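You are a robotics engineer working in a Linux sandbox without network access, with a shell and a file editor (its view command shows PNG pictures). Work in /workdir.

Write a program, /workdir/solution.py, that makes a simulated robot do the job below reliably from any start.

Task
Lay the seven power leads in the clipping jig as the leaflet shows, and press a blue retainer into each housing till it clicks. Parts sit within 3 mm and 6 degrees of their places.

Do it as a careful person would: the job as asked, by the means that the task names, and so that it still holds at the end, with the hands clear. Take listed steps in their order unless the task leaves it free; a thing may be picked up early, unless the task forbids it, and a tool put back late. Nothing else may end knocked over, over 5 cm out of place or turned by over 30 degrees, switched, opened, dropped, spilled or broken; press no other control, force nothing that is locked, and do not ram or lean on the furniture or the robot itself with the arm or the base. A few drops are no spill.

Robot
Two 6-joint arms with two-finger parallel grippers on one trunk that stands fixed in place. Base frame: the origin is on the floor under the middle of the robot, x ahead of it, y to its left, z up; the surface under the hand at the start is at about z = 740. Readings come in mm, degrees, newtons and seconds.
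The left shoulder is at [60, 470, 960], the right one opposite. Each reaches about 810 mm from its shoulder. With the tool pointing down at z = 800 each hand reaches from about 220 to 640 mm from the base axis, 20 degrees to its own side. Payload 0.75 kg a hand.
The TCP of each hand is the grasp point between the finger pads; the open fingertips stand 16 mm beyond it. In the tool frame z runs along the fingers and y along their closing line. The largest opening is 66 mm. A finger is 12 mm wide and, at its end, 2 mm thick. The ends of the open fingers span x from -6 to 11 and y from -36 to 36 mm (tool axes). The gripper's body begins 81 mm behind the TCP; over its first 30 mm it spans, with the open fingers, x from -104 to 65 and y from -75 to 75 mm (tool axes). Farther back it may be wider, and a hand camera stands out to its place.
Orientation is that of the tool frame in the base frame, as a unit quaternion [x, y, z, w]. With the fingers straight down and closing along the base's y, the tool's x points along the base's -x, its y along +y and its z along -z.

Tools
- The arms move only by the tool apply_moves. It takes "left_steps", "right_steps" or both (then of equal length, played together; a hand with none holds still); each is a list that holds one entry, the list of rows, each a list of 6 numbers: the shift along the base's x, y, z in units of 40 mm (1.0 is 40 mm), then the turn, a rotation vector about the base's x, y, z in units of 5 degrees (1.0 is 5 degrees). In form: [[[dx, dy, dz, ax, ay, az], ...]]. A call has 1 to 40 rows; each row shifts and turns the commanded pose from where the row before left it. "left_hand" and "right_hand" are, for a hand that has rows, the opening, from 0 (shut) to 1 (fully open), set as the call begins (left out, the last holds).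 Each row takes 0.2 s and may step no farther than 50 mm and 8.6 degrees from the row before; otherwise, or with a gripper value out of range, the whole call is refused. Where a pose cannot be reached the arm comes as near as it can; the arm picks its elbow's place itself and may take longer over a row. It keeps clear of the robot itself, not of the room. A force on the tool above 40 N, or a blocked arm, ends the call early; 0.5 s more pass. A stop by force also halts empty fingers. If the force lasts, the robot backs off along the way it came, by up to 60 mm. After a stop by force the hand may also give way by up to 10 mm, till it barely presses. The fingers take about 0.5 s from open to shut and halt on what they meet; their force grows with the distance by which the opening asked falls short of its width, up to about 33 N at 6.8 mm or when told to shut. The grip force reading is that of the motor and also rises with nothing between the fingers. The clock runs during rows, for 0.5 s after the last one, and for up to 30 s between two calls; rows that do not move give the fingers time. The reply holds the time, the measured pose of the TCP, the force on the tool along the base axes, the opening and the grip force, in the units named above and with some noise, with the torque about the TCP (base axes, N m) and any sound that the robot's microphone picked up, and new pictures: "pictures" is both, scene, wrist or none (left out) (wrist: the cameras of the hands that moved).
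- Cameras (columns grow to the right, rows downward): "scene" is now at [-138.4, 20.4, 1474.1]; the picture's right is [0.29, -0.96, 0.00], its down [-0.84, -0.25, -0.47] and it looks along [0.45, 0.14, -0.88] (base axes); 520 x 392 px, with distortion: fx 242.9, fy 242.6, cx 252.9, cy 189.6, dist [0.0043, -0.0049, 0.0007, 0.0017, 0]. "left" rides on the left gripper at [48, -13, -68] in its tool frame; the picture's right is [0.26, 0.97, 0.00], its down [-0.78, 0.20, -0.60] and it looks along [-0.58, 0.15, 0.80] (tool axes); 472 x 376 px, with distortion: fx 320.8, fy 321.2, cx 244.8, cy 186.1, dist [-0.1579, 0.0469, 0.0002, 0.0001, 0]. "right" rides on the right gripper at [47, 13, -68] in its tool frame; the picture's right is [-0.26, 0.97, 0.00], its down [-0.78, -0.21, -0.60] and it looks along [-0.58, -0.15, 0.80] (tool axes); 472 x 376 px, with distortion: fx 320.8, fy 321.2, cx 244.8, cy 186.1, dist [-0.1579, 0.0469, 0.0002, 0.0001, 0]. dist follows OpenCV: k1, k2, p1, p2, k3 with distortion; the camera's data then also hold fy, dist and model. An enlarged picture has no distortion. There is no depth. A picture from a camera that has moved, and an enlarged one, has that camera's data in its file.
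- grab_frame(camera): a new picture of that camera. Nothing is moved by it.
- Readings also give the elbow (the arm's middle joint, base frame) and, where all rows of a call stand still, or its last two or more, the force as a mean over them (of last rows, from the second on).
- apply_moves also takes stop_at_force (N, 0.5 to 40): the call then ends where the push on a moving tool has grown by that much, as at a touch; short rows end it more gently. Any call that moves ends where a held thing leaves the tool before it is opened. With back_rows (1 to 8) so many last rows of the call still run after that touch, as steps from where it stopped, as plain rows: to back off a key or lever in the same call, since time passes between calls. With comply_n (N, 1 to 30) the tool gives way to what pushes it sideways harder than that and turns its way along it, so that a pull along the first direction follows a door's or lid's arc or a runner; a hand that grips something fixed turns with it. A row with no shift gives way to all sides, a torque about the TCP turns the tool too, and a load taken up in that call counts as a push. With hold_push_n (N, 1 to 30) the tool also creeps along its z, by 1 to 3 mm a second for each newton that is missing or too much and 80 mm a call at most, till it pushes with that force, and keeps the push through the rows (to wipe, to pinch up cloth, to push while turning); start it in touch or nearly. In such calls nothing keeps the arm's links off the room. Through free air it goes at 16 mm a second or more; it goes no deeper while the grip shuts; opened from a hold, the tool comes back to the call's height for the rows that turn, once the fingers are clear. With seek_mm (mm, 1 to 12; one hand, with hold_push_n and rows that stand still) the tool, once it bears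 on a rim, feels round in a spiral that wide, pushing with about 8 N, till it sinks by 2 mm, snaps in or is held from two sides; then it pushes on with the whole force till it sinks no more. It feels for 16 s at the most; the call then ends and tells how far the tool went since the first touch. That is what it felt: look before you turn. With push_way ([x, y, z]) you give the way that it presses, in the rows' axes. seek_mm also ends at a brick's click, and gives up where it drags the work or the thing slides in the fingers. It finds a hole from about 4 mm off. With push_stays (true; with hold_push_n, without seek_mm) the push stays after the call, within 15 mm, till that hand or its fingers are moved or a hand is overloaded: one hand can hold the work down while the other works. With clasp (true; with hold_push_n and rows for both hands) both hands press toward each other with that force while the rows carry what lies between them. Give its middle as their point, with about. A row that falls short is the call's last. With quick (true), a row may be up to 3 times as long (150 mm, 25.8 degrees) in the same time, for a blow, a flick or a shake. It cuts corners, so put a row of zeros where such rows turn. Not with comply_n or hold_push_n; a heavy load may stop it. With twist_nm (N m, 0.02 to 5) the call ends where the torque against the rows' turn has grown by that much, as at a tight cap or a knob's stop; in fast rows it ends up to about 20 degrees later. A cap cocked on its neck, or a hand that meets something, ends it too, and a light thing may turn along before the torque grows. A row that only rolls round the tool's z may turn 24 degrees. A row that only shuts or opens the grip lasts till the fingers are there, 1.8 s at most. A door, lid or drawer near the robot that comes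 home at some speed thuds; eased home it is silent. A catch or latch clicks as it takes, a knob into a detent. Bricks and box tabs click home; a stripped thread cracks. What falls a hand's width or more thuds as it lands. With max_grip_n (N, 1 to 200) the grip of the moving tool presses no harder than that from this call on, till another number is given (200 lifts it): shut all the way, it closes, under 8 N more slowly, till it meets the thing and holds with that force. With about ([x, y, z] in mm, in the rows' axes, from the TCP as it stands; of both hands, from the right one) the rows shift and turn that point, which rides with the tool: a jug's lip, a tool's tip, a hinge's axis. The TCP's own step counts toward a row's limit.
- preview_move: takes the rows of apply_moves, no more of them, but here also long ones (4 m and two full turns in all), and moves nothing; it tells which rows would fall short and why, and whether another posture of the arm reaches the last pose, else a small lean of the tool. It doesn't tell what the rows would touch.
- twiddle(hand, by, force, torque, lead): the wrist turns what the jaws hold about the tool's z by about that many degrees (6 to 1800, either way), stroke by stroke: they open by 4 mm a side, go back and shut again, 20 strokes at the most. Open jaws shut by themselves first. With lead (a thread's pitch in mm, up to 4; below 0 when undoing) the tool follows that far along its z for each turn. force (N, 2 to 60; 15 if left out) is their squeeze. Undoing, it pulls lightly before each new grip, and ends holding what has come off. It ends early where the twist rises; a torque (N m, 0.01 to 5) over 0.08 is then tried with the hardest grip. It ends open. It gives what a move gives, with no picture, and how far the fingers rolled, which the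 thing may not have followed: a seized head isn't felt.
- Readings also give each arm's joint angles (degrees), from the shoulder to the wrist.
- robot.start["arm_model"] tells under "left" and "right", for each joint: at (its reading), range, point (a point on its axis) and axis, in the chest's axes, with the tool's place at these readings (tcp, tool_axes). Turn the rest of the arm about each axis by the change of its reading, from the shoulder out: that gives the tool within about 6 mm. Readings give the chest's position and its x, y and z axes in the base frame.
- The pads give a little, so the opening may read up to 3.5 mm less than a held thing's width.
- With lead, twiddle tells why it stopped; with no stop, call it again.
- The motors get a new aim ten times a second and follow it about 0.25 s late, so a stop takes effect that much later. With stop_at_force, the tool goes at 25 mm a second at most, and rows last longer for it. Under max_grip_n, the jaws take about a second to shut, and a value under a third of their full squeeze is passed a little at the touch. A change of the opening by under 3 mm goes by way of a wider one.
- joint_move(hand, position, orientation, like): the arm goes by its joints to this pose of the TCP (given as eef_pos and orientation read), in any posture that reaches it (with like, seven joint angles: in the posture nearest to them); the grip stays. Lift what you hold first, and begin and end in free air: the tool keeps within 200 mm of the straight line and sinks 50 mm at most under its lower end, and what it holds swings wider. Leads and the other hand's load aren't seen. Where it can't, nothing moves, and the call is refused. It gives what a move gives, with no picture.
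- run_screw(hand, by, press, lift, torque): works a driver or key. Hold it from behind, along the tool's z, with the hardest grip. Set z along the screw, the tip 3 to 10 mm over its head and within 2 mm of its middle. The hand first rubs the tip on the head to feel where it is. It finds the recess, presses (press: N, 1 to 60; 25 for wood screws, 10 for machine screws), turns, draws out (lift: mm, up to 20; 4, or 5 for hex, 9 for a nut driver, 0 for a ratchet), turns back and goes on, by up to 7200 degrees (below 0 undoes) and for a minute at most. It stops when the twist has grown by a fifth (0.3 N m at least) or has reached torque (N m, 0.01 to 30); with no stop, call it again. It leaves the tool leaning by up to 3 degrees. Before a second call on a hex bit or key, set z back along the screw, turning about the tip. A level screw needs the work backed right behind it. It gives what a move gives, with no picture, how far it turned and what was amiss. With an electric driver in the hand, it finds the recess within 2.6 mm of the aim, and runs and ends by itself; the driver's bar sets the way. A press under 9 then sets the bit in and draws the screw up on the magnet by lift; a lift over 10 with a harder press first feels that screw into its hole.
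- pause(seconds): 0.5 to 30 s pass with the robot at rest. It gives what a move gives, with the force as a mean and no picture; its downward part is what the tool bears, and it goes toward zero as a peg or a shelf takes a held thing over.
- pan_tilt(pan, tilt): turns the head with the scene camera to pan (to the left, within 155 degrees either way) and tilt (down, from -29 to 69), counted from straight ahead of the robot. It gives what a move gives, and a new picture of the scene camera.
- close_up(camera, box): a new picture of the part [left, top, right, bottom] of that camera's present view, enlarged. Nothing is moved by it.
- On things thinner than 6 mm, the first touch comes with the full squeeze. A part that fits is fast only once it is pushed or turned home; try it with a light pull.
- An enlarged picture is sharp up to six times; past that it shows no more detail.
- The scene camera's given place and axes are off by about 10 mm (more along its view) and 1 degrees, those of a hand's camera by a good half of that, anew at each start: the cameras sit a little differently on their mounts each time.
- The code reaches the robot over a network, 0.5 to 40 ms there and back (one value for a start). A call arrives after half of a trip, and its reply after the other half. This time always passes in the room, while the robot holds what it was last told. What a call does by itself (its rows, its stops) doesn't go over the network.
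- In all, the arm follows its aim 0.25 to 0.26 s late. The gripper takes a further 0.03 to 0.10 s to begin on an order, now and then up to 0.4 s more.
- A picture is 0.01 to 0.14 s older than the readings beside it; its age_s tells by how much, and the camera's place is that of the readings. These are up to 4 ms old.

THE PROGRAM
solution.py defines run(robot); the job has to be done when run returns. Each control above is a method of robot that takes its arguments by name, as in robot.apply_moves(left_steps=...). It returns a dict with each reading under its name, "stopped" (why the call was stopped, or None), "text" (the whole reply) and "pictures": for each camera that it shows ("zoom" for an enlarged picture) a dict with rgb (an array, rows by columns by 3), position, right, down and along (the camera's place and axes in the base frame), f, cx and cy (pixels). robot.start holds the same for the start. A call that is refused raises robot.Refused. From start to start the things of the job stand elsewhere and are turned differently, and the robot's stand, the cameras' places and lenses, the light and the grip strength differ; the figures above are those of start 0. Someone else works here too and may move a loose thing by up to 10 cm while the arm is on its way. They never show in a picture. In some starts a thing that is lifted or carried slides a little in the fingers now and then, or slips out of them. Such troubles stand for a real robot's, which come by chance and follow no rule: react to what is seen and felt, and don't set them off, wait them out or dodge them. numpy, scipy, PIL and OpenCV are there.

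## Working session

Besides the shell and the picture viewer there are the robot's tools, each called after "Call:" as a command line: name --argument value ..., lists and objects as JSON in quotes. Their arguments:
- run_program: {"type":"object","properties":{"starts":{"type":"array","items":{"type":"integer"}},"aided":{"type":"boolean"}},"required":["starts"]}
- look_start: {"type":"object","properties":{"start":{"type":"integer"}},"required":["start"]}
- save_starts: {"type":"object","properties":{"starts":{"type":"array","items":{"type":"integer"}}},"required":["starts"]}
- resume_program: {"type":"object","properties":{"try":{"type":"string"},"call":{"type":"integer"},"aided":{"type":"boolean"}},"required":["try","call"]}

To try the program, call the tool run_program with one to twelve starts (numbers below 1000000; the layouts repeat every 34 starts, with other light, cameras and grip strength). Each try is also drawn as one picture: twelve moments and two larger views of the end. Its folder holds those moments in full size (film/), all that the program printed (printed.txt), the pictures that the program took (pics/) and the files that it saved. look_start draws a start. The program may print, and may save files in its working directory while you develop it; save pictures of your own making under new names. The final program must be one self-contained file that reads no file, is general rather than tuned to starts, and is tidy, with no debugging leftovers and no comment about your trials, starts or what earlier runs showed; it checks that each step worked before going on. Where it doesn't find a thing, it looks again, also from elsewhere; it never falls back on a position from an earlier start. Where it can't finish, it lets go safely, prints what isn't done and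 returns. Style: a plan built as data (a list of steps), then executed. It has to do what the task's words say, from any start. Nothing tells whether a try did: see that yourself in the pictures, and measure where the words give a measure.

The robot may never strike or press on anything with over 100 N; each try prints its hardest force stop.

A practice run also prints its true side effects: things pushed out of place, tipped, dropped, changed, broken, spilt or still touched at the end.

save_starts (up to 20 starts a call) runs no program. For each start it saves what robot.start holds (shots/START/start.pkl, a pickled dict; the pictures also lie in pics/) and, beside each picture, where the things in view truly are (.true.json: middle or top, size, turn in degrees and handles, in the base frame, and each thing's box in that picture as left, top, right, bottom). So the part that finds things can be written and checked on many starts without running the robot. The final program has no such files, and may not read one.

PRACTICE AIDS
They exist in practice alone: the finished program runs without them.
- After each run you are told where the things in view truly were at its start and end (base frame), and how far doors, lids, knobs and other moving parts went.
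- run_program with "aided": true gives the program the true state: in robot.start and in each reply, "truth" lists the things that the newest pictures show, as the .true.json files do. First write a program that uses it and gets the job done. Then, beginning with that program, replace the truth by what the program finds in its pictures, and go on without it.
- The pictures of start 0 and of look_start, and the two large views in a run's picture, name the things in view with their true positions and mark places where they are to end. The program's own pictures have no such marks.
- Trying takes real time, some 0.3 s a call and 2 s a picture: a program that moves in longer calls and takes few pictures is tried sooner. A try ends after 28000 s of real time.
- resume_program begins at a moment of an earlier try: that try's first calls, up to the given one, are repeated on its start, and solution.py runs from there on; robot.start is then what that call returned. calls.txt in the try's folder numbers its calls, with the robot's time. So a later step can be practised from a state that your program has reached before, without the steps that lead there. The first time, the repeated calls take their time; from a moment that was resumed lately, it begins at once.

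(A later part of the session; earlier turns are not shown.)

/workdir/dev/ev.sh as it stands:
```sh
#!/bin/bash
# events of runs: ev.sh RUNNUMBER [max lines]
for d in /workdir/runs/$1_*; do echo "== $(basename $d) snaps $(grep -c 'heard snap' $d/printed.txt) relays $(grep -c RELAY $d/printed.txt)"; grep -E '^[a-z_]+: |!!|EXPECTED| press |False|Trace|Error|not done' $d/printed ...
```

```bash
cd /workdir; cat dev/src/6_job.py; cat dev/dbg.py dev/hooks.py dev/build.sh dev/ed.py
```

```text
# ---------------------------------------------------------------- the job

EMPTY, LAID, STARTED, CLIPPED = range(4)        # a nest's states; started: its retainer is in, but has not clicked
CARRY_HEIGHT = 28                   # of a carried thing's underside
LANE = -85                          # things are carried to their nests along this x, over the flat plate
FIXED = spread(0.05, 0.05, 0.05, 0.02, 0.02, 0.02)
IN_A_NEST = spread(0.5, 0.4, 0.1, 0.2, 0.2, 1)
NEAR_A_NEST = spread(1.5, 1, 1.5, 4, 4, 2)
IN_A_HOUSING = spread(4, 0.4, 0.4, 1, 2, 2)
IN_THE_FINGERS = spread(2.5, 0.4, 2.5, 1.5, 8, 1.5)
ANYHOW = spread(3, 3, 1.5, 8, 8, 6)
LYING_FLAT = spread(1.5, 1.5, 1.5, 0.5, 0.5, 2)
CALIBRATION_VIEWS = (               # height, y, yaw, pitch, the blurs of the search, and the slips to be ruled out
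    (190, 40, 0, 10, (15, 9, 5, 2), (-NEST_PITCH, NEST_PITCH)), (100, 110, -15, 20, (9, 5, 2)),
    (90, 30, 20, 35, (5, 2)), (80, 80, 0, 30, (5, 2)))
LOOKOUTS = ((-90, 0), (-220, 0), (-200, 220), (-30, 270), (-200, -220), (-30, -270), (100, 250), (100, -250))


def at_height(pose, height):
    return shift(z=height - pose[2, 3]) @ pose


def levelled(pose):
    return shift(*pose[:3, 3]) @ turn("z", heading(pose))


def along_sight(picture, pose, deviation):
    """The covariance of a pose that is in doubt along the camera's line of sight."""
    sight = np.r_[carry(inverse(pose), picture.pose[:3, 3]), 0, 0, 0]
    return np.outer(sight, sight) * deviation ** 2 / (sight @ sight)


class Job:
    def __init__(self, robot):
        self.robot = robot
        self.hands = [Hand(robot, side) for side in SIDES]
        self.gazes = cycle(((3, 50), (-8, 54), (14, 46)))        # pans and tilts of the head
        self.asides = {side: cycle((0, 45, -45)) for side in SIDES}     # shifts of the views for calibration
        self.scene_pose = None
        self.states = dict.fromkeys(NESTS, EMPTY)
        self.loose = None           # the things that lie about; None while a survey is due
        self.taken = []             # the things as they lay when they were picked up
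        self.misses = []            # where a thing was expected and not found

    def furniture(self):
        """The shapes and poses of the parts in the jig."""
        return ([(HOUSING, nest_pose(nest)) for nest in NESTS if self.states[nest] >= LAID]
                + [(RETAINER, nest_pose(nest) @ SEATED) for nest in NESTS if self.states[nest] >= STARTED])

    def make_way(self, hand):
        for other in self.hands:
            if other is not hand:
                other.park()

    def nearer_hand(self, point):
        return min(self.hands, key=lambda hand: np.linalg.norm(carry(hand.base, shoulder(hand.side)) - point))

    # ---- finding things

    def survey(self):
        """Finds the jig and the loose things with the head's camera."""
        self.make_way(None)
        if self.scene_pose is None:
            pan, down = next(self.gazes)
            self.robot.pan_tilt(pan=pan, tilt=down)
        wide = Picture(self.robot.grab_frame(camera="scene")["pictures"]["scene"])
        middle = np.rint(wide.pixels(carry(inverse(wide.pose), (450, 70, TABLE_IN_BASE)))).astype(int).tolist()
        corners = product(range(middle[0] - 165, middle[0] + 150, 108), (middle[1] - 81, middle[1]))
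        picture = stitch([self.robot.close_up(camera="scene", box=[u, v, u + 112, v + 84])["pictures"]["zoom"]
                          for u, v in corners])
        if self.scene_pose is None:
            jig, self.scene_pose = locate_jig(picture)
            for hand in self.hands:
                hand.base = inverse(jig)
        picture.pose, self.loose = self.scene_pose, []
        self.take_stock(Overhead(picture, (-380, 270), (-450, 450)))

    def scan(self, kind):
        """Looks for a thing that the head's camera does not show, with the hands' cameras."""
        for x, y in LOOKOUTS:
            if not self.stock(kind):
                hand = self.nearer_hand((x, y, 0))
                self.make_way(hand)
                hand.swing_to(viewpoint(hand, (x, y, 0), 170, 0, 0))
                hand.fingers(FULL_OPENING)
                self.take_stock(Overhead(hand.look(), (x - 140, x + 140), (y - 180, y + 180)))

    def take_stock(self, overhead):
        for kind in (LEAD, CLIP):
            known = [pose for shape, pose in self.furniture() if shape is kind.shape] + [t.pose for t in self.stock(kind)]
            for score, pose in sightings(overhead, kind):
                misses = sum(miss.kind is kind and kind.apart(pose, miss.pose) < 12 for miss in self.misses)
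                if misses < 3 and all(kind.apart(pose, other) > 17 for other in known):
                    self.loose.append(Thing(kind, pose, misses + 2 * (score < kind.clear)))

    def stock(self, kind):
        if self.loose is None:
            self.survey()
        return [thing for thing in self.loose if thing.kind is kind]

    def strays(self, kind, nest):
        """The loose things that lie at or on their place in a nest."""
        return [thing for thing in self.stock(kind) if kind.apart(thing.pose, nest_pose(nest) @ kind.seat) < 26]

    def calibrate(self, side):
        """Learns where a hand and its camera truly are, from the fingers and from views of the jig."""
        hand, sign, aside = self.hands[list(SIDES).index(side)], SIDES[side], next(self.asides[side])
        self.make_way(None)
        hand.forget()
        if aside:
            hand.swing_to(viewpoint(hand, (-100, sign * 280 + aside, 0), 190, 0, 0))
        hand.fingers(FULL_OPENING)
        if not hand.find_fingers():
            raise Setback(f"the {side} hand's camera does not show its fingers")
        for height, y, yaw, pitch, *hints in CALIBRATION_VIEWS:
            hand.swing_to(viewpoint(hand, (-30, sign * y + aside, 0), height, yaw * sign, pitch))
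            hand.fingers(FULL_OPENING, rows=1)
            if not hand.observe(hand.look(), JIG, np.eye(4), FIXED, 0.68, *hints):
                raise Setback(f"the {side} hand's camera does not show the jig")

    def spot(self, hand, thing):
        """Finds a thing that lies near its expected place with the hand's camera, turned however it may be."""
        kind, picture = thing.kind, hand.look(self.furniture())
        x, y, _ = carry(thing.pose, kind.shape.middle)
        guesses = [pose for _, pose in sightings(Overhead(picture, (x - 70, x + 70), (y - 70, y + 70)), kind)
                   if kind.apart(pose, thing.pose) < 25] + [thing.pose]
        fits = []
        for yaw in (0, 180, 90, -90, 30, -30, 60, -60, 120, -120, 150, -150):
            for pose in (kind.spun(guess, yaw) for guess in guesses):
                doubt = ANYHOW + along_sight(picture, pose, 6)
                fits.append(fit(picture, kind.shape, inverse(picture.pose) @ pose, doubt, (9, 5, 2)))
            if best_fit(*fits).holds(0.75):
                break
        self.measure(hand, thing, picture.pose @ best_fit(*fits).pose)

    def measure(self, hand, thing, expected):
        """Sets a thing's pose by an enlarged picture; it is taken to lie flat unless the picture speaks against it."""
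        shape = thing.kind.shape
        picture = hand.look(self.furniture(), carry(expected, shape.middle), thing.kind.zoom)
        back, depth = inverse(picture.pose), along_sight(picture, expected, 3)
        found = fit(picture, shape, back @ expected, ANYHOW / 4 + depth, (5, 2))
        flat = fit(picture, shape, back @ levelled(picture.pose @ found.pose), LYING_FLAT + depth)
        if flat.support > found.support - 0.06:
            found = flat
        if not found.holds(0.73):
            self.misses.append(thing)
            raise Setback(f"the {thing.kind.name} is not where it was seen")
        thing.pose = picture.pose @ found.pose

    # ---- choosing what to fetch, and how

    def choose(self, kind, nest):
        """The thing to fetch for a nest, such that the others that still need one are well served too."""
        self.scan(kind)
        things = self.strays(kind, nest) or self.stock(kind)
        if not things:
            raise Setback(f"no loose {kind.name} is to be seen")
        things, costs = [thing for thing in things if thing.doubts == min(other.doubts for other in things)], []
        for n in [nest] + [n for n in NESTS if n != nest and self.states[n] <= self.states[nest]]:
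            ends = leaning(kind, n)
            limit = best_way(self.hands, kind, ends[0][1] @ shift(-60), ends).cost + RELAY_COST
            costs.append([min(best_way(self.hands, kind, thing.pose, ends).cost, limit, 500)
                          + (distance(thing.pose, nest_pose(n)) / 120) ** 2 - 1000 * (n == nest)
                          - 100 * (thing in self.strays(kind, n)) for thing in things])
        return things[linear_sum_assignment(costs)[1][0]]

    def free_spots(self, thing):
        """Poses at which a thing may be put down for a while."""
        kind, others = thing.kind, [other for other in self.loose if other is not thing]
        vacated = [at_height(levelled(gone.pose), TABLE) for gone in self.taken
                   if gone.kind is LEAD and ground(*gone.pose[:2, 3]) == TABLE]
        if kind is LEAD:
            spots = vacated + [shift(LANE, y) for y in range(-120, 121, 10)
                               if all(abs(y - n * NEST_PITCH) > 35 for n in NESTS if self.states[n] >= LAID)]
        else:
            spots = [shift(*pose[:3, 3]) @ turn("z", yaw) for pose in vacated for yaw in range(-60, 61, 30)]
        return [spot for spot in spots if all(kind.apart(spot, other.pose) > 50 for other in others)]

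    def plan_way(self, thing, ends):
        """The easiest way to one of the ends, or the first leg of a relay where that is easier."""
        way = best_way(self.hands, thing.kind, thing.pose, ends)
        if way.cost > RELAY_COST:
            spots = sorted(((best_way(self.hands, thing.kind, spot, ends).cost + RELAY_COST + abs(heading(spot)) / 20, spot)
                            for spot in self.free_spots(thing)), key=lambda spot: spot[0])
            if spots:
                way = min(way, best_way(self.hands, thing.kind, thing.pose, spots, relay=True), key=lambda way: way.cost)
        if way.cost == np.inf:
            self.misses.append(thing)
            raise Setback(f"no hand can take that {thing.kind.name} to its place")
        return way

    # ---- handling things

    def fetch(self, kind, nest):
        """Brings a thing to the lane before a nest; tells the way by which it is to go on."""
        thing = self.choose(kind, nest)
        for _ in range(6):
            way = self.plan_way(thing, leaning(kind, nest))
            if self.approach(thing, way):
                self.pick(thing, way)
                way.hand.glide(*(pose @ inverse(way.hand.grip) for pose in self.route(thing.pose, way)))
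                if not way.relay:
                    return way
                self.put_down(way.hand, way.end)
                thing = Thing(kind, way.end)
                self.loose.append(thing)
        raise Setback(f"no {kind.name} could be brought to the jig")

    @staticmethod
    def route(start, way):
        """The poses through which a thing is carried."""
        start, end = at_height(start, CARRY_HEIGHT), at_height(way.end, CARRY_HEIGHT)
        return [start, shift(min(0, LANE - start[0, 3])) @ start, end if way.relay else shift(LANE - end[0, 3]) @ end]

    def approach(self, thing, way):
        """Brings the open hand before a thing and looks at it; tells whether the way still suits it."""
        hand, expected = way.hand, thing.pose @ way.skew
        self.make_way(hand)
        view = standoff(hand, expected @ way.grasp, 45)
        hand.swing_to(view, *(pose @ way.grasp for pose in self.route(expected, way) + [way.end]))
        hand.glide(view, **hand.opened(53))
        self.spot(hand, thing)
        return (hand.strain(thing.pose @ way.skew @ way.grasp) < hand.strain(expected @ way.grasp) + 10
                and np.linalg.norm(difference(expected, thing.pose @ way.skew)[3:]) < 25)

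    def pick(self, thing, way):
        hand, kind = way.hand, thing.kind

        def grasp():
            pose = thing.pose @ way.skew @ way.grasp
            tips = carry(pose, block((-TIP_HALF_WIDTH, TIP_HALF_WIDTH), (-16, 16), (TIP,)))
            floor = carry(thing.pose, np.vstack(kind.shape.parts))[:, 2].min()
            return shift(z=max(0, floor + 1 - tips[:, 2].min())) @ pose

        hand.glide(standoff(hand, grasp(), 15), pace=10, **hand.opened(kind.width + 10))
        self.measure(hand, thing, thing.pose)
        hand.glide(shift(z=0.5) @ grasp(), pace=5)
        hand.settle(grasp(), (1.2, 1.5, 1.2))
        hand.load, hand.grip = kind, inverse(hand.pose) @ thing.pose @ way.skew
        self.loose.remove(thing)
        self.taken.append(thing)
        hand.fingers(0, rows=4)
        if not hand.holding:
            raise Setback(f"the fingers did not close on the {kind.name}")
        hand.glide(shift(z=CARRY_HEIGHT - thing.pose[2, 3]) @ hand.pose, pace=10)
        self.check_grip(hand)

    def check_grip(self, hand):
        """Measures how the load sits in the fingers, which hold it square and in their middle."""
        pitch = np.degrees(np.arctan2(-hand.grip[2, 0], hand.grip[0, 0]))
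        hand.grip = shift(hand.grip[0, 3], 0, hand.grip[2, 3]) @ turn("y", pitch)
        picture = hand.look(self.furniture(), carry(hand.pose @ hand.grip, hand.load.shape.middle), hand.load.zoom)
        found = fit(picture, hand.load.shape, inverse(hand.eye) @ hand.grip, IN_THE_FINGERS, (5, 2))
        if not hand.holding or not found.holds(0.6):
            raise Setback(f"the {hand.load.name} is not seen in the fingers")
        hand.grip = hand.eye @ found.pose
        return picture

    def take_bearings(self, hand):
        """Corrects a hand's pose by the jig or, where too little of that is in view, by the nearest housings."""
        housings = sorted(((shape, pose, IN_A_NEST) for shape, pose in self.furniture() if shape is HOUSING),
                          key=lambda mark: distance(mark[1], hand.pose))
        picture = hand.look(self.furniture())
        if not any(hand.observe(picture, *mark, 0.6, (5, 2)) for mark in [(JIG, np.eye(4), FIXED)] + housings[:2]):
            raise Setback(f"the {hand.side} hand's camera does not show the jig")

    def put_down(self, hand, pose):
        hand.glide(shift(z=12) @ pose @ inverse(hand.grip), pace=10)
        self.check_grip(hand)
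        hand.move(shift(z=-0.5) @ pose @ inverse(hand.grip), pace=3)
        hand.relax()
        self.let_go(hand)

    @staticmethod
    def let_go(hand):
        """Opens the fingers where they are and draws them back."""
        width, hand.load = hand.load.width, None
        hand.fingers(width + 14, rows=3)
        hand.glide(standoff(hand, hand.pose, 40), pace=10)

    # ---- the steps

    def lay(self, nest):
        """Sees to it that a lead lies in a nest."""
        if self.states[nest] == EMPTY and self.strays(LEAD, nest):
            self.inspect(nest)
        if self.states[nest] == EMPTY:
            self.lower(nest)
        if self.states[nest] == EMPTY:
            raise Setback(f"the lead does not sit in nest {nest}")

    def lower(self, nest):
        way = self.fetch(LEAD, nest)
        hand = way.hand

        def tool(x, z):
            return shift(x, 0, z) @ way.end @ inverse(hand.grip)

        hand.glide(tool(-10, 20), pace=15)
        self.take_bearings(hand)
        self.check_grip(hand)
        hand.glide(tool(-4, 12), pace=8)
        for _ in range(4):
            hand.settle(tool(-0.6, 9), (1, 1, 1.5))
            hand.move(tool(-0.3, -1.5), pace=3)
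            if (hand.pose @ hand.grip - way.end)[2, 3] < 1.5:
                break
        hand.relax()
        self.let_go(hand)
        self.examine(hand, nest, LAID)

    def clip(self, nest):
        """Sees to it that the housing in a nest has a retainer that has clicked home."""
        if self.states[nest] == STARTED or self.states[nest] == LAID and self.strays(CLIP, nest):
            self.inspect(nest)
        if self.states[nest] == LAID:
            self.insert(nest)
        if self.states[nest] == STARTED:
            self.press(nest)
        if self.states[nest] in (LAID, STARTED):
            raise Setback(f"no retainer has clicked home in nest {nest}")

    def insert(self, nest):
        way = self.fetch(CLIP, nest)
        hand, seat = way.hand, way.end
        self.take_bearings(hand)
        self.check_grip(hand)
        hand.snapped = False
        for y, z in ((0, 0), (0, 0), (0, 0.9), (0, -0.9), (0.9, 0), (-0.9, 0)):
            hand.glide(seat @ shift(-42, 0, 4) @ inverse(hand.grip), pace=10)
            hand.glide(seat @ shift(-27, y, z) @ inverse(hand.grip), pace=4)
            self.take_bearings(hand)
            hand.observe(self.check_grip(hand), HOUSING, nest_pose(nest), IN_A_NEST, 0.6)
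            if self.creep(hand, carry(hand.grip, PRONGS), seat @ shift(*PRONGS + (0, y, z)), -11) > -6:
                break
        else:
            hand.glide(seat @ shift(-27, 0, 4) @ inverse(hand.grip), pace=8)
            raise Setback(f"the retainer does not enter the housing in nest {nest}")
        self.states[nest] = STARTED
        self.push_home(hand)
        self.let_go(hand)
        self.examine(hand, nest, CLIPPED if hand.snapped else STARTED)

    def press(self, nest):
        """Pushes a started retainer home with the shut fingertips."""
        back = carry(nest_pose(nest) @ SEATED, HEEL + (0, 0, 1))
        hand, corner = self.nearer_hand(back), np.array([-TIP_HALF_WIDTH, 0, TIP])
        poses = [shift(*back) @ lean @ shift(*-corner) for lean in leans_toward(hand, back, 0, 35)]
        pose = min(poses[:14], key=lambda pose: hand.strain(shift(3) @ pose) + abs(heading(pose @ DOWN)) / 5)
        self.make_way(hand)
        hand.swing_to(shift(-35, 0, 30) @ pose, pose)
        hand.glide(shift(-35, 0, 30) @ pose)
        self.take_bearings(hand)
        hand.glide(shift(-35, 0, 4) @ pose, pace=8, **hand.opened(0))
        hand.glide(shift(-20) @ pose, pace=4)
        hand.snapped = False
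        self.creep(hand, corner, shift(*back), -3)
        self.push_home(hand)
        hand.move(shift(-10) @ pose, shift(-20, 0, 35) @ pose, pace=10)
        self.examine(hand, nest, CLIPPED)

    @staticmethod
    def creep(hand, point, goal, free):
        """Moves a point of the tool along the goal's x axis till it is there or held up; tells how far it got.

        It is steered back to that axis as long as its x is below `free`.
        """
        misses = [carry(inverse(goal) @ hand.pose, point)]
        for _ in range(20):
            x, y, z = misses[-1]
            held_up = len(misses) > 3 and (x < misses[-3][0] + 1.2 or max(abs(y), abs(z)) > 3)
            if x > 0.3 or hand.snapped or held_up:
                break
            steering = np.clip((-0.6 * y, -0.6 * z), -1.5, 1.5) * (x < free)
            hand.nudge(goal[:3, :3] @ (2, *steering))
            misses.append(carry(inverse(goal) @ hand.pose, point))
        return misses[-1][0]

    @staticmethod
    def push_home(hand):
        """Pushes ever harder till the click."""
        slack = hand.aimed_angles()
        for force in (1.5, 3, 5, 7, 10):
            if not hand.snapped:
                hand.lean(slack, (force, 0, 0))

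    def inspect(self, nest):
        """Looks closely at what a nest holds."""
        point = carry(nest_pose(nest), (5, 0, 0))
        hand = self.nearer_hand(point)
        pose = viewpoint(hand, point, 45, 0, 25)
        self.make_way(hand)
        if hand.parked or distance(hand.pose, pose) > 100:
            hand.swing_to(pose)
        hand.move(pose)
        self.examine(hand, nest, self.states[nest])

    def examine(self, hand, nest, expected):
        """Sets a nest's state by pictures from where the hand is."""
        hand.fingers(53)
        self.take_bearings(hand)
        picture, state = hand.look(self.furniture(), carry(nest_pose(nest), (8, 0, 10)), 2), EMPTY
        seated, housing = (fit(picture, HOUSING, inverse(picture.pose) @ nest_pose(nest), doubt, (5, 2))
                           for doubt in (IN_A_NEST, NEAR_A_NEST))
        if seated.support > housing.support - 0.04:
            housing = seated
        if housing.holds(0.68) and (np.abs(housing.change[:3]) < 2).all() and np.linalg.norm(housing.change[3:]) < 5.5:
            state = LAID
            picture.screens.append((HOUSING, housing.pose))
            retainer = fit(picture, RETAINER, housing.pose @ SEATED, IN_A_HOUSING, (5, 2))
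            if retainer.holds(0.5) and retainer.change[0] > -10 and picture.is_blue(carry(retainer.pose, (-6, 0, 8))):
                state = CLIPPED if expected == CLIPPED and retainer.change[0] > -1.2 else STARTED
        if min(state, STARTED) != min(expected, STARTED):
            self.loose = None
        self.states[nest] = state

    # ---- setbacks

    def recover(self):
        """Frees both hands after a setback: a held thing is put back where it came from, unless it is in place."""
        self.loose = None
        for hand in self.hands:
            if hand.holding:
                pose, origin = hand.pose @ hand.grip, self.taken[-1].pose
                if all(distance(pose, nest_pose(nest) @ hand.load.seat) > 8 for nest in NESTS):
                    hand.move(*(at_height(at, CARRY_HEIGHT) @ inverse(hand.grip) for at in (pose, origin)))
                    hand.move(origin @ inverse(hand.grip), pace=5)
                    hand.relax()
            if hand.load:
                self.let_go(hand)

    def plan(self):
        """All leads, all retainers, a last look at each nest. A step that is listed again only makes up for a lapse."""
        order = sorted(NESTS, key=lambda nest: -abs(carry(inverse(self.hands[0].base), (0, nest * NEST_PITCH, 0))[1]))
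        across = sorted(NESTS, reverse=order[-1] > order[0])
        leads, retainers = [("lay", nest) for nest in order], [("clip", nest) for nest in across]
        return 2 * leads + 2 * retainers + [("inspect", nest) for nest in across[::-1]] + leads + retainers


PREPARATION = [("survey",), ("calibrate", "right"), ("calibrate", "left")]


def execute(job, steps, attempts=4):
    """Runs each step till it works or its attempts are used up; tells whether all of them worked."""
    worked = True
    for action, *arguments in steps:
        for _ in range(attempts):
            try:
                getattr(job, action)(*arguments)
                break
            except (Setback, job.robot.Refused) as trouble:
                print(f"{action}: {trouble}")
                with suppress(Setback, job.robot.Refused):
                    job.recover()
        else:
            worked = False
    return worked


def run(robot):
    job = Job(robot)
    if execute(job, PREPARATION):
        execute(job, job.plan())
    execute(job, [("make_way", None)])
    for nest, state in job.states.items():
        if state < CLIPPED:
            print(f"not done: nest {nest + 4} from the right lacks its {'retainer' if state else 'lead and retainer'}")
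import pickle, json, sys, time
np.set_printoptions(suppress=True,precision=2,linewidth=170)
def sketch(p,items,sc=2,gamma=0.7,crop=None):
    im=((p.soft[...,::-1].clip(0,255)/255.)**gamma*255).astype(np.uint8)
    im=cv2.resize(im,None,fx=sc,fy=sc,interpolation=cv2.INTER_CUBIC)
    for (shape,T),col in zip(items,[(0,0,255),(0,200,0),(255,0,255),(0,255,255)]*19):
        for a,b in p.pixels(carry(T,p.visible_edges(shape,T))):
            f=lambda u:tuple(np.round(((u+0.5)*sc-0.5)*16).astype(int).tolist())
            cv2.line(im,f(a),f(b),col,1,cv2.LINE_AA,4)
    return im

# ======== development hooks
import os, traceback, functools
MOVES=[];LOG=[];ROBOT=[None];NFIT=[0]
def say(*a): print('%6.1f'%(ROBOT[0].clock),*a)
NAMES={id(JIG):'jig',id(HOUSING):'hou',id(RETAINER):'ret'}
class Spy:
    def __init__(s,r): s._r=r;s.start=r.start;s.Refused=r.Refused;s.clock=0;s.n=0
    def __getattr__(s,name):
        def call(**kw):
            try: r=getattr(s._r,name)(**kw)
            except s.Refused as e:
                LOG.append((name,kw,str(e)));say('  !! refused',name,e);raise
            s.n+=1;s.clock=r.get('clock',s.clock)
            LOG.append((name,kw,dict(r,pictures={c:{k:v for k,v in d.items() if k!='rgb'} for c,d in r.get('pictures',{}).items()})))
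            for k in (r if name!='preview_move' else ()):
                if k not in KEYS and k not in('stopped','pictures','truth') and 'allow' not in k and 'mean' not in k and 'times' not in k and k not in('taken','stops so far') and not k.startswith('stop'): say('  !!',k,r[k])
            if r.get('stopped'): say('  !! stopped',r['stopped'])
            return r
        return call
KEYS={'clock','text','chest position','chest axes','head pan, tilt'}|{h+'_'+k for h in SIDES for k in('eef_pos','orientation','force','torque','gripper_width','grasp_force','joint angles','elbow')}
_fit=fit
def fit(picture,shape,prior,doubt,*a,**k):
    f=_fit(picture,shape,prior,doubt,*a,**k);NFIT[0]+=1
    say('   fit#%d'%NFIT[0],'call',ROBOT[0].n,NAMES.get(id(shape),'fingers'),'sup %.2f/%d'%(f.support,f.edges),'d',f.change,'chi %.1f'%np.sqrt(f.change@np.linalg.solve(doubt,f.change)))
    MOVES.append((NFIT[0],ROBOT[0].n,NAMES.get(id(shape),'fingers'),picture.pose,f.pose,prior,picture.grain,[(NAMES.get(id(x),1 if x is FINGERS[1] else -1),T) for x,T in picture.screens],sys._getframe(1).f_code.co_name,f.support))
    if not OFFLINE or os.environ.get('DRAW'): cv2.imwrite('fit%03d.jpg'%NFIT[0],sketch(picture,[(shape,f.pose)],2 if picture.size[0]<600 else 1))
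    return f
_move=Hand.move
def held(s): return ['held',difference(np.eye(4),s.pose@s.grip).round(1)] if s.load else []
def move(s,*poses,**k):
    out=_move(s,*poses,**k)
    tip=carry(s.pose,(0,0,TIP))
    say('  mv',s.side[0],'tip',tip.round(1),'err',(tip-carry(poses[-1],(0,0,TIP))).round(1),'b',s.bias.round(1),'F',np.round(s.reply[s.side+'_force']),'w',s.opening,*held(s))
    return out
Hand.move=move
_nudge=Hand.nudge
def nudge(s,step):
    _nudge(s,step);say('  nudge',np.round(step,1),'tip',carry(s.pose,(0,0,TIP)).round(1),'F',np.round(s.reply[s.side+'_force']),*held(s))
Hand.nudge=nudge
_lean=Hand.lean
def lean(s,slack,force):
    _lean(s,slack,force);say('  lean',force[0],'tip',carry(s.pose,(0,0,TIP)).round(1),'F',np.round(s.reply[s.side+'_force']),*held(s))
Hand.lean=lean
def traced(cls,name):
    f=getattr(cls,name)
    def g(s,*a,**k):
        say(name,*[x.side if isinstance(x,Hand) else x.name if isinstance(x,Kind) else difference(np.eye(4),x).round()[[0,1,2,5]] if isinstance(x,np.ndarray) and x.shape==(4,4) else x for x in a if not isinstance(x,Picture)],'call',ROBOT[0].n)
        return f(s,*a,**k)
    setattr(cls,name,g)
for n in ('survey','calibrate','lay','clip','put_down','recover','inspect','press','insert'):
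    if hasattr(Job,n): traced(Job,n)
_app=Job.approach
def approach(s,thing,way):
    say('approach',way.hand.side,thing.kind.name,difference(np.eye(4),thing.pose).round(),'cost %.1f'%way.cost,'grasp',difference(DOWN,way.grasp)[3:].round(),'skew',round(heading(way.skew)),'end',difference(np.eye(4),way.end).round(),'RELAY'*way.relay,'stretch %.0f %.0f'%(way.hand.stretch(thing.pose@way.skew@way.grasp),way.hand.stretch(way.end@way.grasp)),'call',ROBOT[0].n)
    r=_app(s,thing,way);say('   spotted',difference(np.eye(4),thing.pose),r);return r
Job.approach=approach
_me=Job.measure
def measure(s,hand,thing,e):
    _me(s,hand,thing,e);say('   measured',difference(np.eye(4),thing.pose))
Job.measure=measure
_ex=Job.examine
def examine(s,hand,nest,expected):
    _ex(s,hand,nest,expected);say('examined',nest,s.states[nest],'' if s.states[nest]==expected else 'EXPECTED %d'%expected)
Job.examine=examine
_sight=sightings
def sightings(o,kind,*a,**k):
    r=_sight(o,kind,*a,**k);say('   sight',kind.name,*['%.2f(%.0f,%.0f,%.0f)'%(s,*T[:2,3],heading(T)) for s,T in r]);return r
_run=run;_init=Job.__init__;JOB=[None]
def init(s,r): JOB[0]=s;_init(s,r)
Job.__init__=init
OFFLINE=False
def run(robot):
    ROBOT[0]=Spy(robot)
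    if not OFFLINE and robot.start.get('clock')!=0:
        ROBOT[0].start=dict(robot.pause(seconds=0.5),pictures={h:robot.grab_frame(camera=h)['pictures'][h] for h in SIDES})
    try: _run(ROBOT[0])
    except Exception: traceback.print_exc(file=sys.stdout)
    for h in JOB[0].hands: say(h.side,'errors',h.errors)
    print('='*1980)
    say('END',list(JOB[0].states.values()),'calls',ROBOT[0].n)
    if not OFFLINE: pickle.dump((ROBOT[0].start,LOG),open('log.pkl','wb'));pickle.dump(MOVES,open('fits.pkl','wb'))
#!/bin/bash
cd /workdir/dev
if [ "$1" = final ]; then cat src/*.py > ../solution.py; else cat src/*.py dbg.py hooks.py $1 > ../solution.py; fi
python3 -c "
import ast;ast.parse(open('/workdir/solution.py').read())"
def sub(path, old, new, count=1):
    path='/workdir/dev/'+path
    s=open(path).read(); assert old in s,(path,old); open(path,'w').write(s.replace(old,new,count))
g,p,f,a,w,j=('src/1_geometry.py','src/2_pictures.py','src/3_finding.py','src/4_arm.py','src/5_ways.py','src/6_job.py')
```

```bash
cd /workdir; dev/ev.sh 022 30
```

```text
== 022_start11 snaps 4 relays 0
lay: the lead is not where it was seen
lay: the lead is not where it was seen
lay: the lead is not where it was seen
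lay: the lead is not where it was seen
lay: no hand can take that lead to its place
lay: no hand can take that lead to its place
lay: no hand can take that lead to its place
lay: the lead is not where it was seen
lay: the lead is not where it was seen
lay: the lead is not where it was seen
lay: the lead is not where it was seen
lay: no hand can take that lead to its place
lay: no hand can take that lead to its place
lay: no hand can take that lead to its place
lay: the lead is not where it was seen
lay: the lead is not where it was seen
lay: no hand can take that lead to its place
lay: no hand can take that lead to its place
lay: no hand can take that lead to its place
lay: the lead is not where it was seen
lay: the lead is not where it was seen
 323.5 examined -3 0 EXPECTED 1
lay: the lead does not sit in nest -3
lay: the left hand does not get to its place
lay: something is in the left hand's way
lay: the left hand does not get to its place
lay: no hand can take that lead to its place
lay: the lead is not where it was seen
 555.7    spotted [-20.77 -24.9   -0.57   4.78  18.69  91.01] False
lay: no hand can take that lead to its place
== 022_start12 snaps 7 relays 0
== 022_start14 snaps 7 relays 3
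 522.6 press 1 call 473
== 022_start15 snaps 7 relays 2
== 022_start16 snaps 7 relays 0
== 022_start17 snaps 7 relays 0
== 022_start18 snaps 7 relays 1
== 022_start19 snaps 7 relays 0
== 022_start4 snaps 7 relays 2
== 022_start9 snaps 7 relays 3
```

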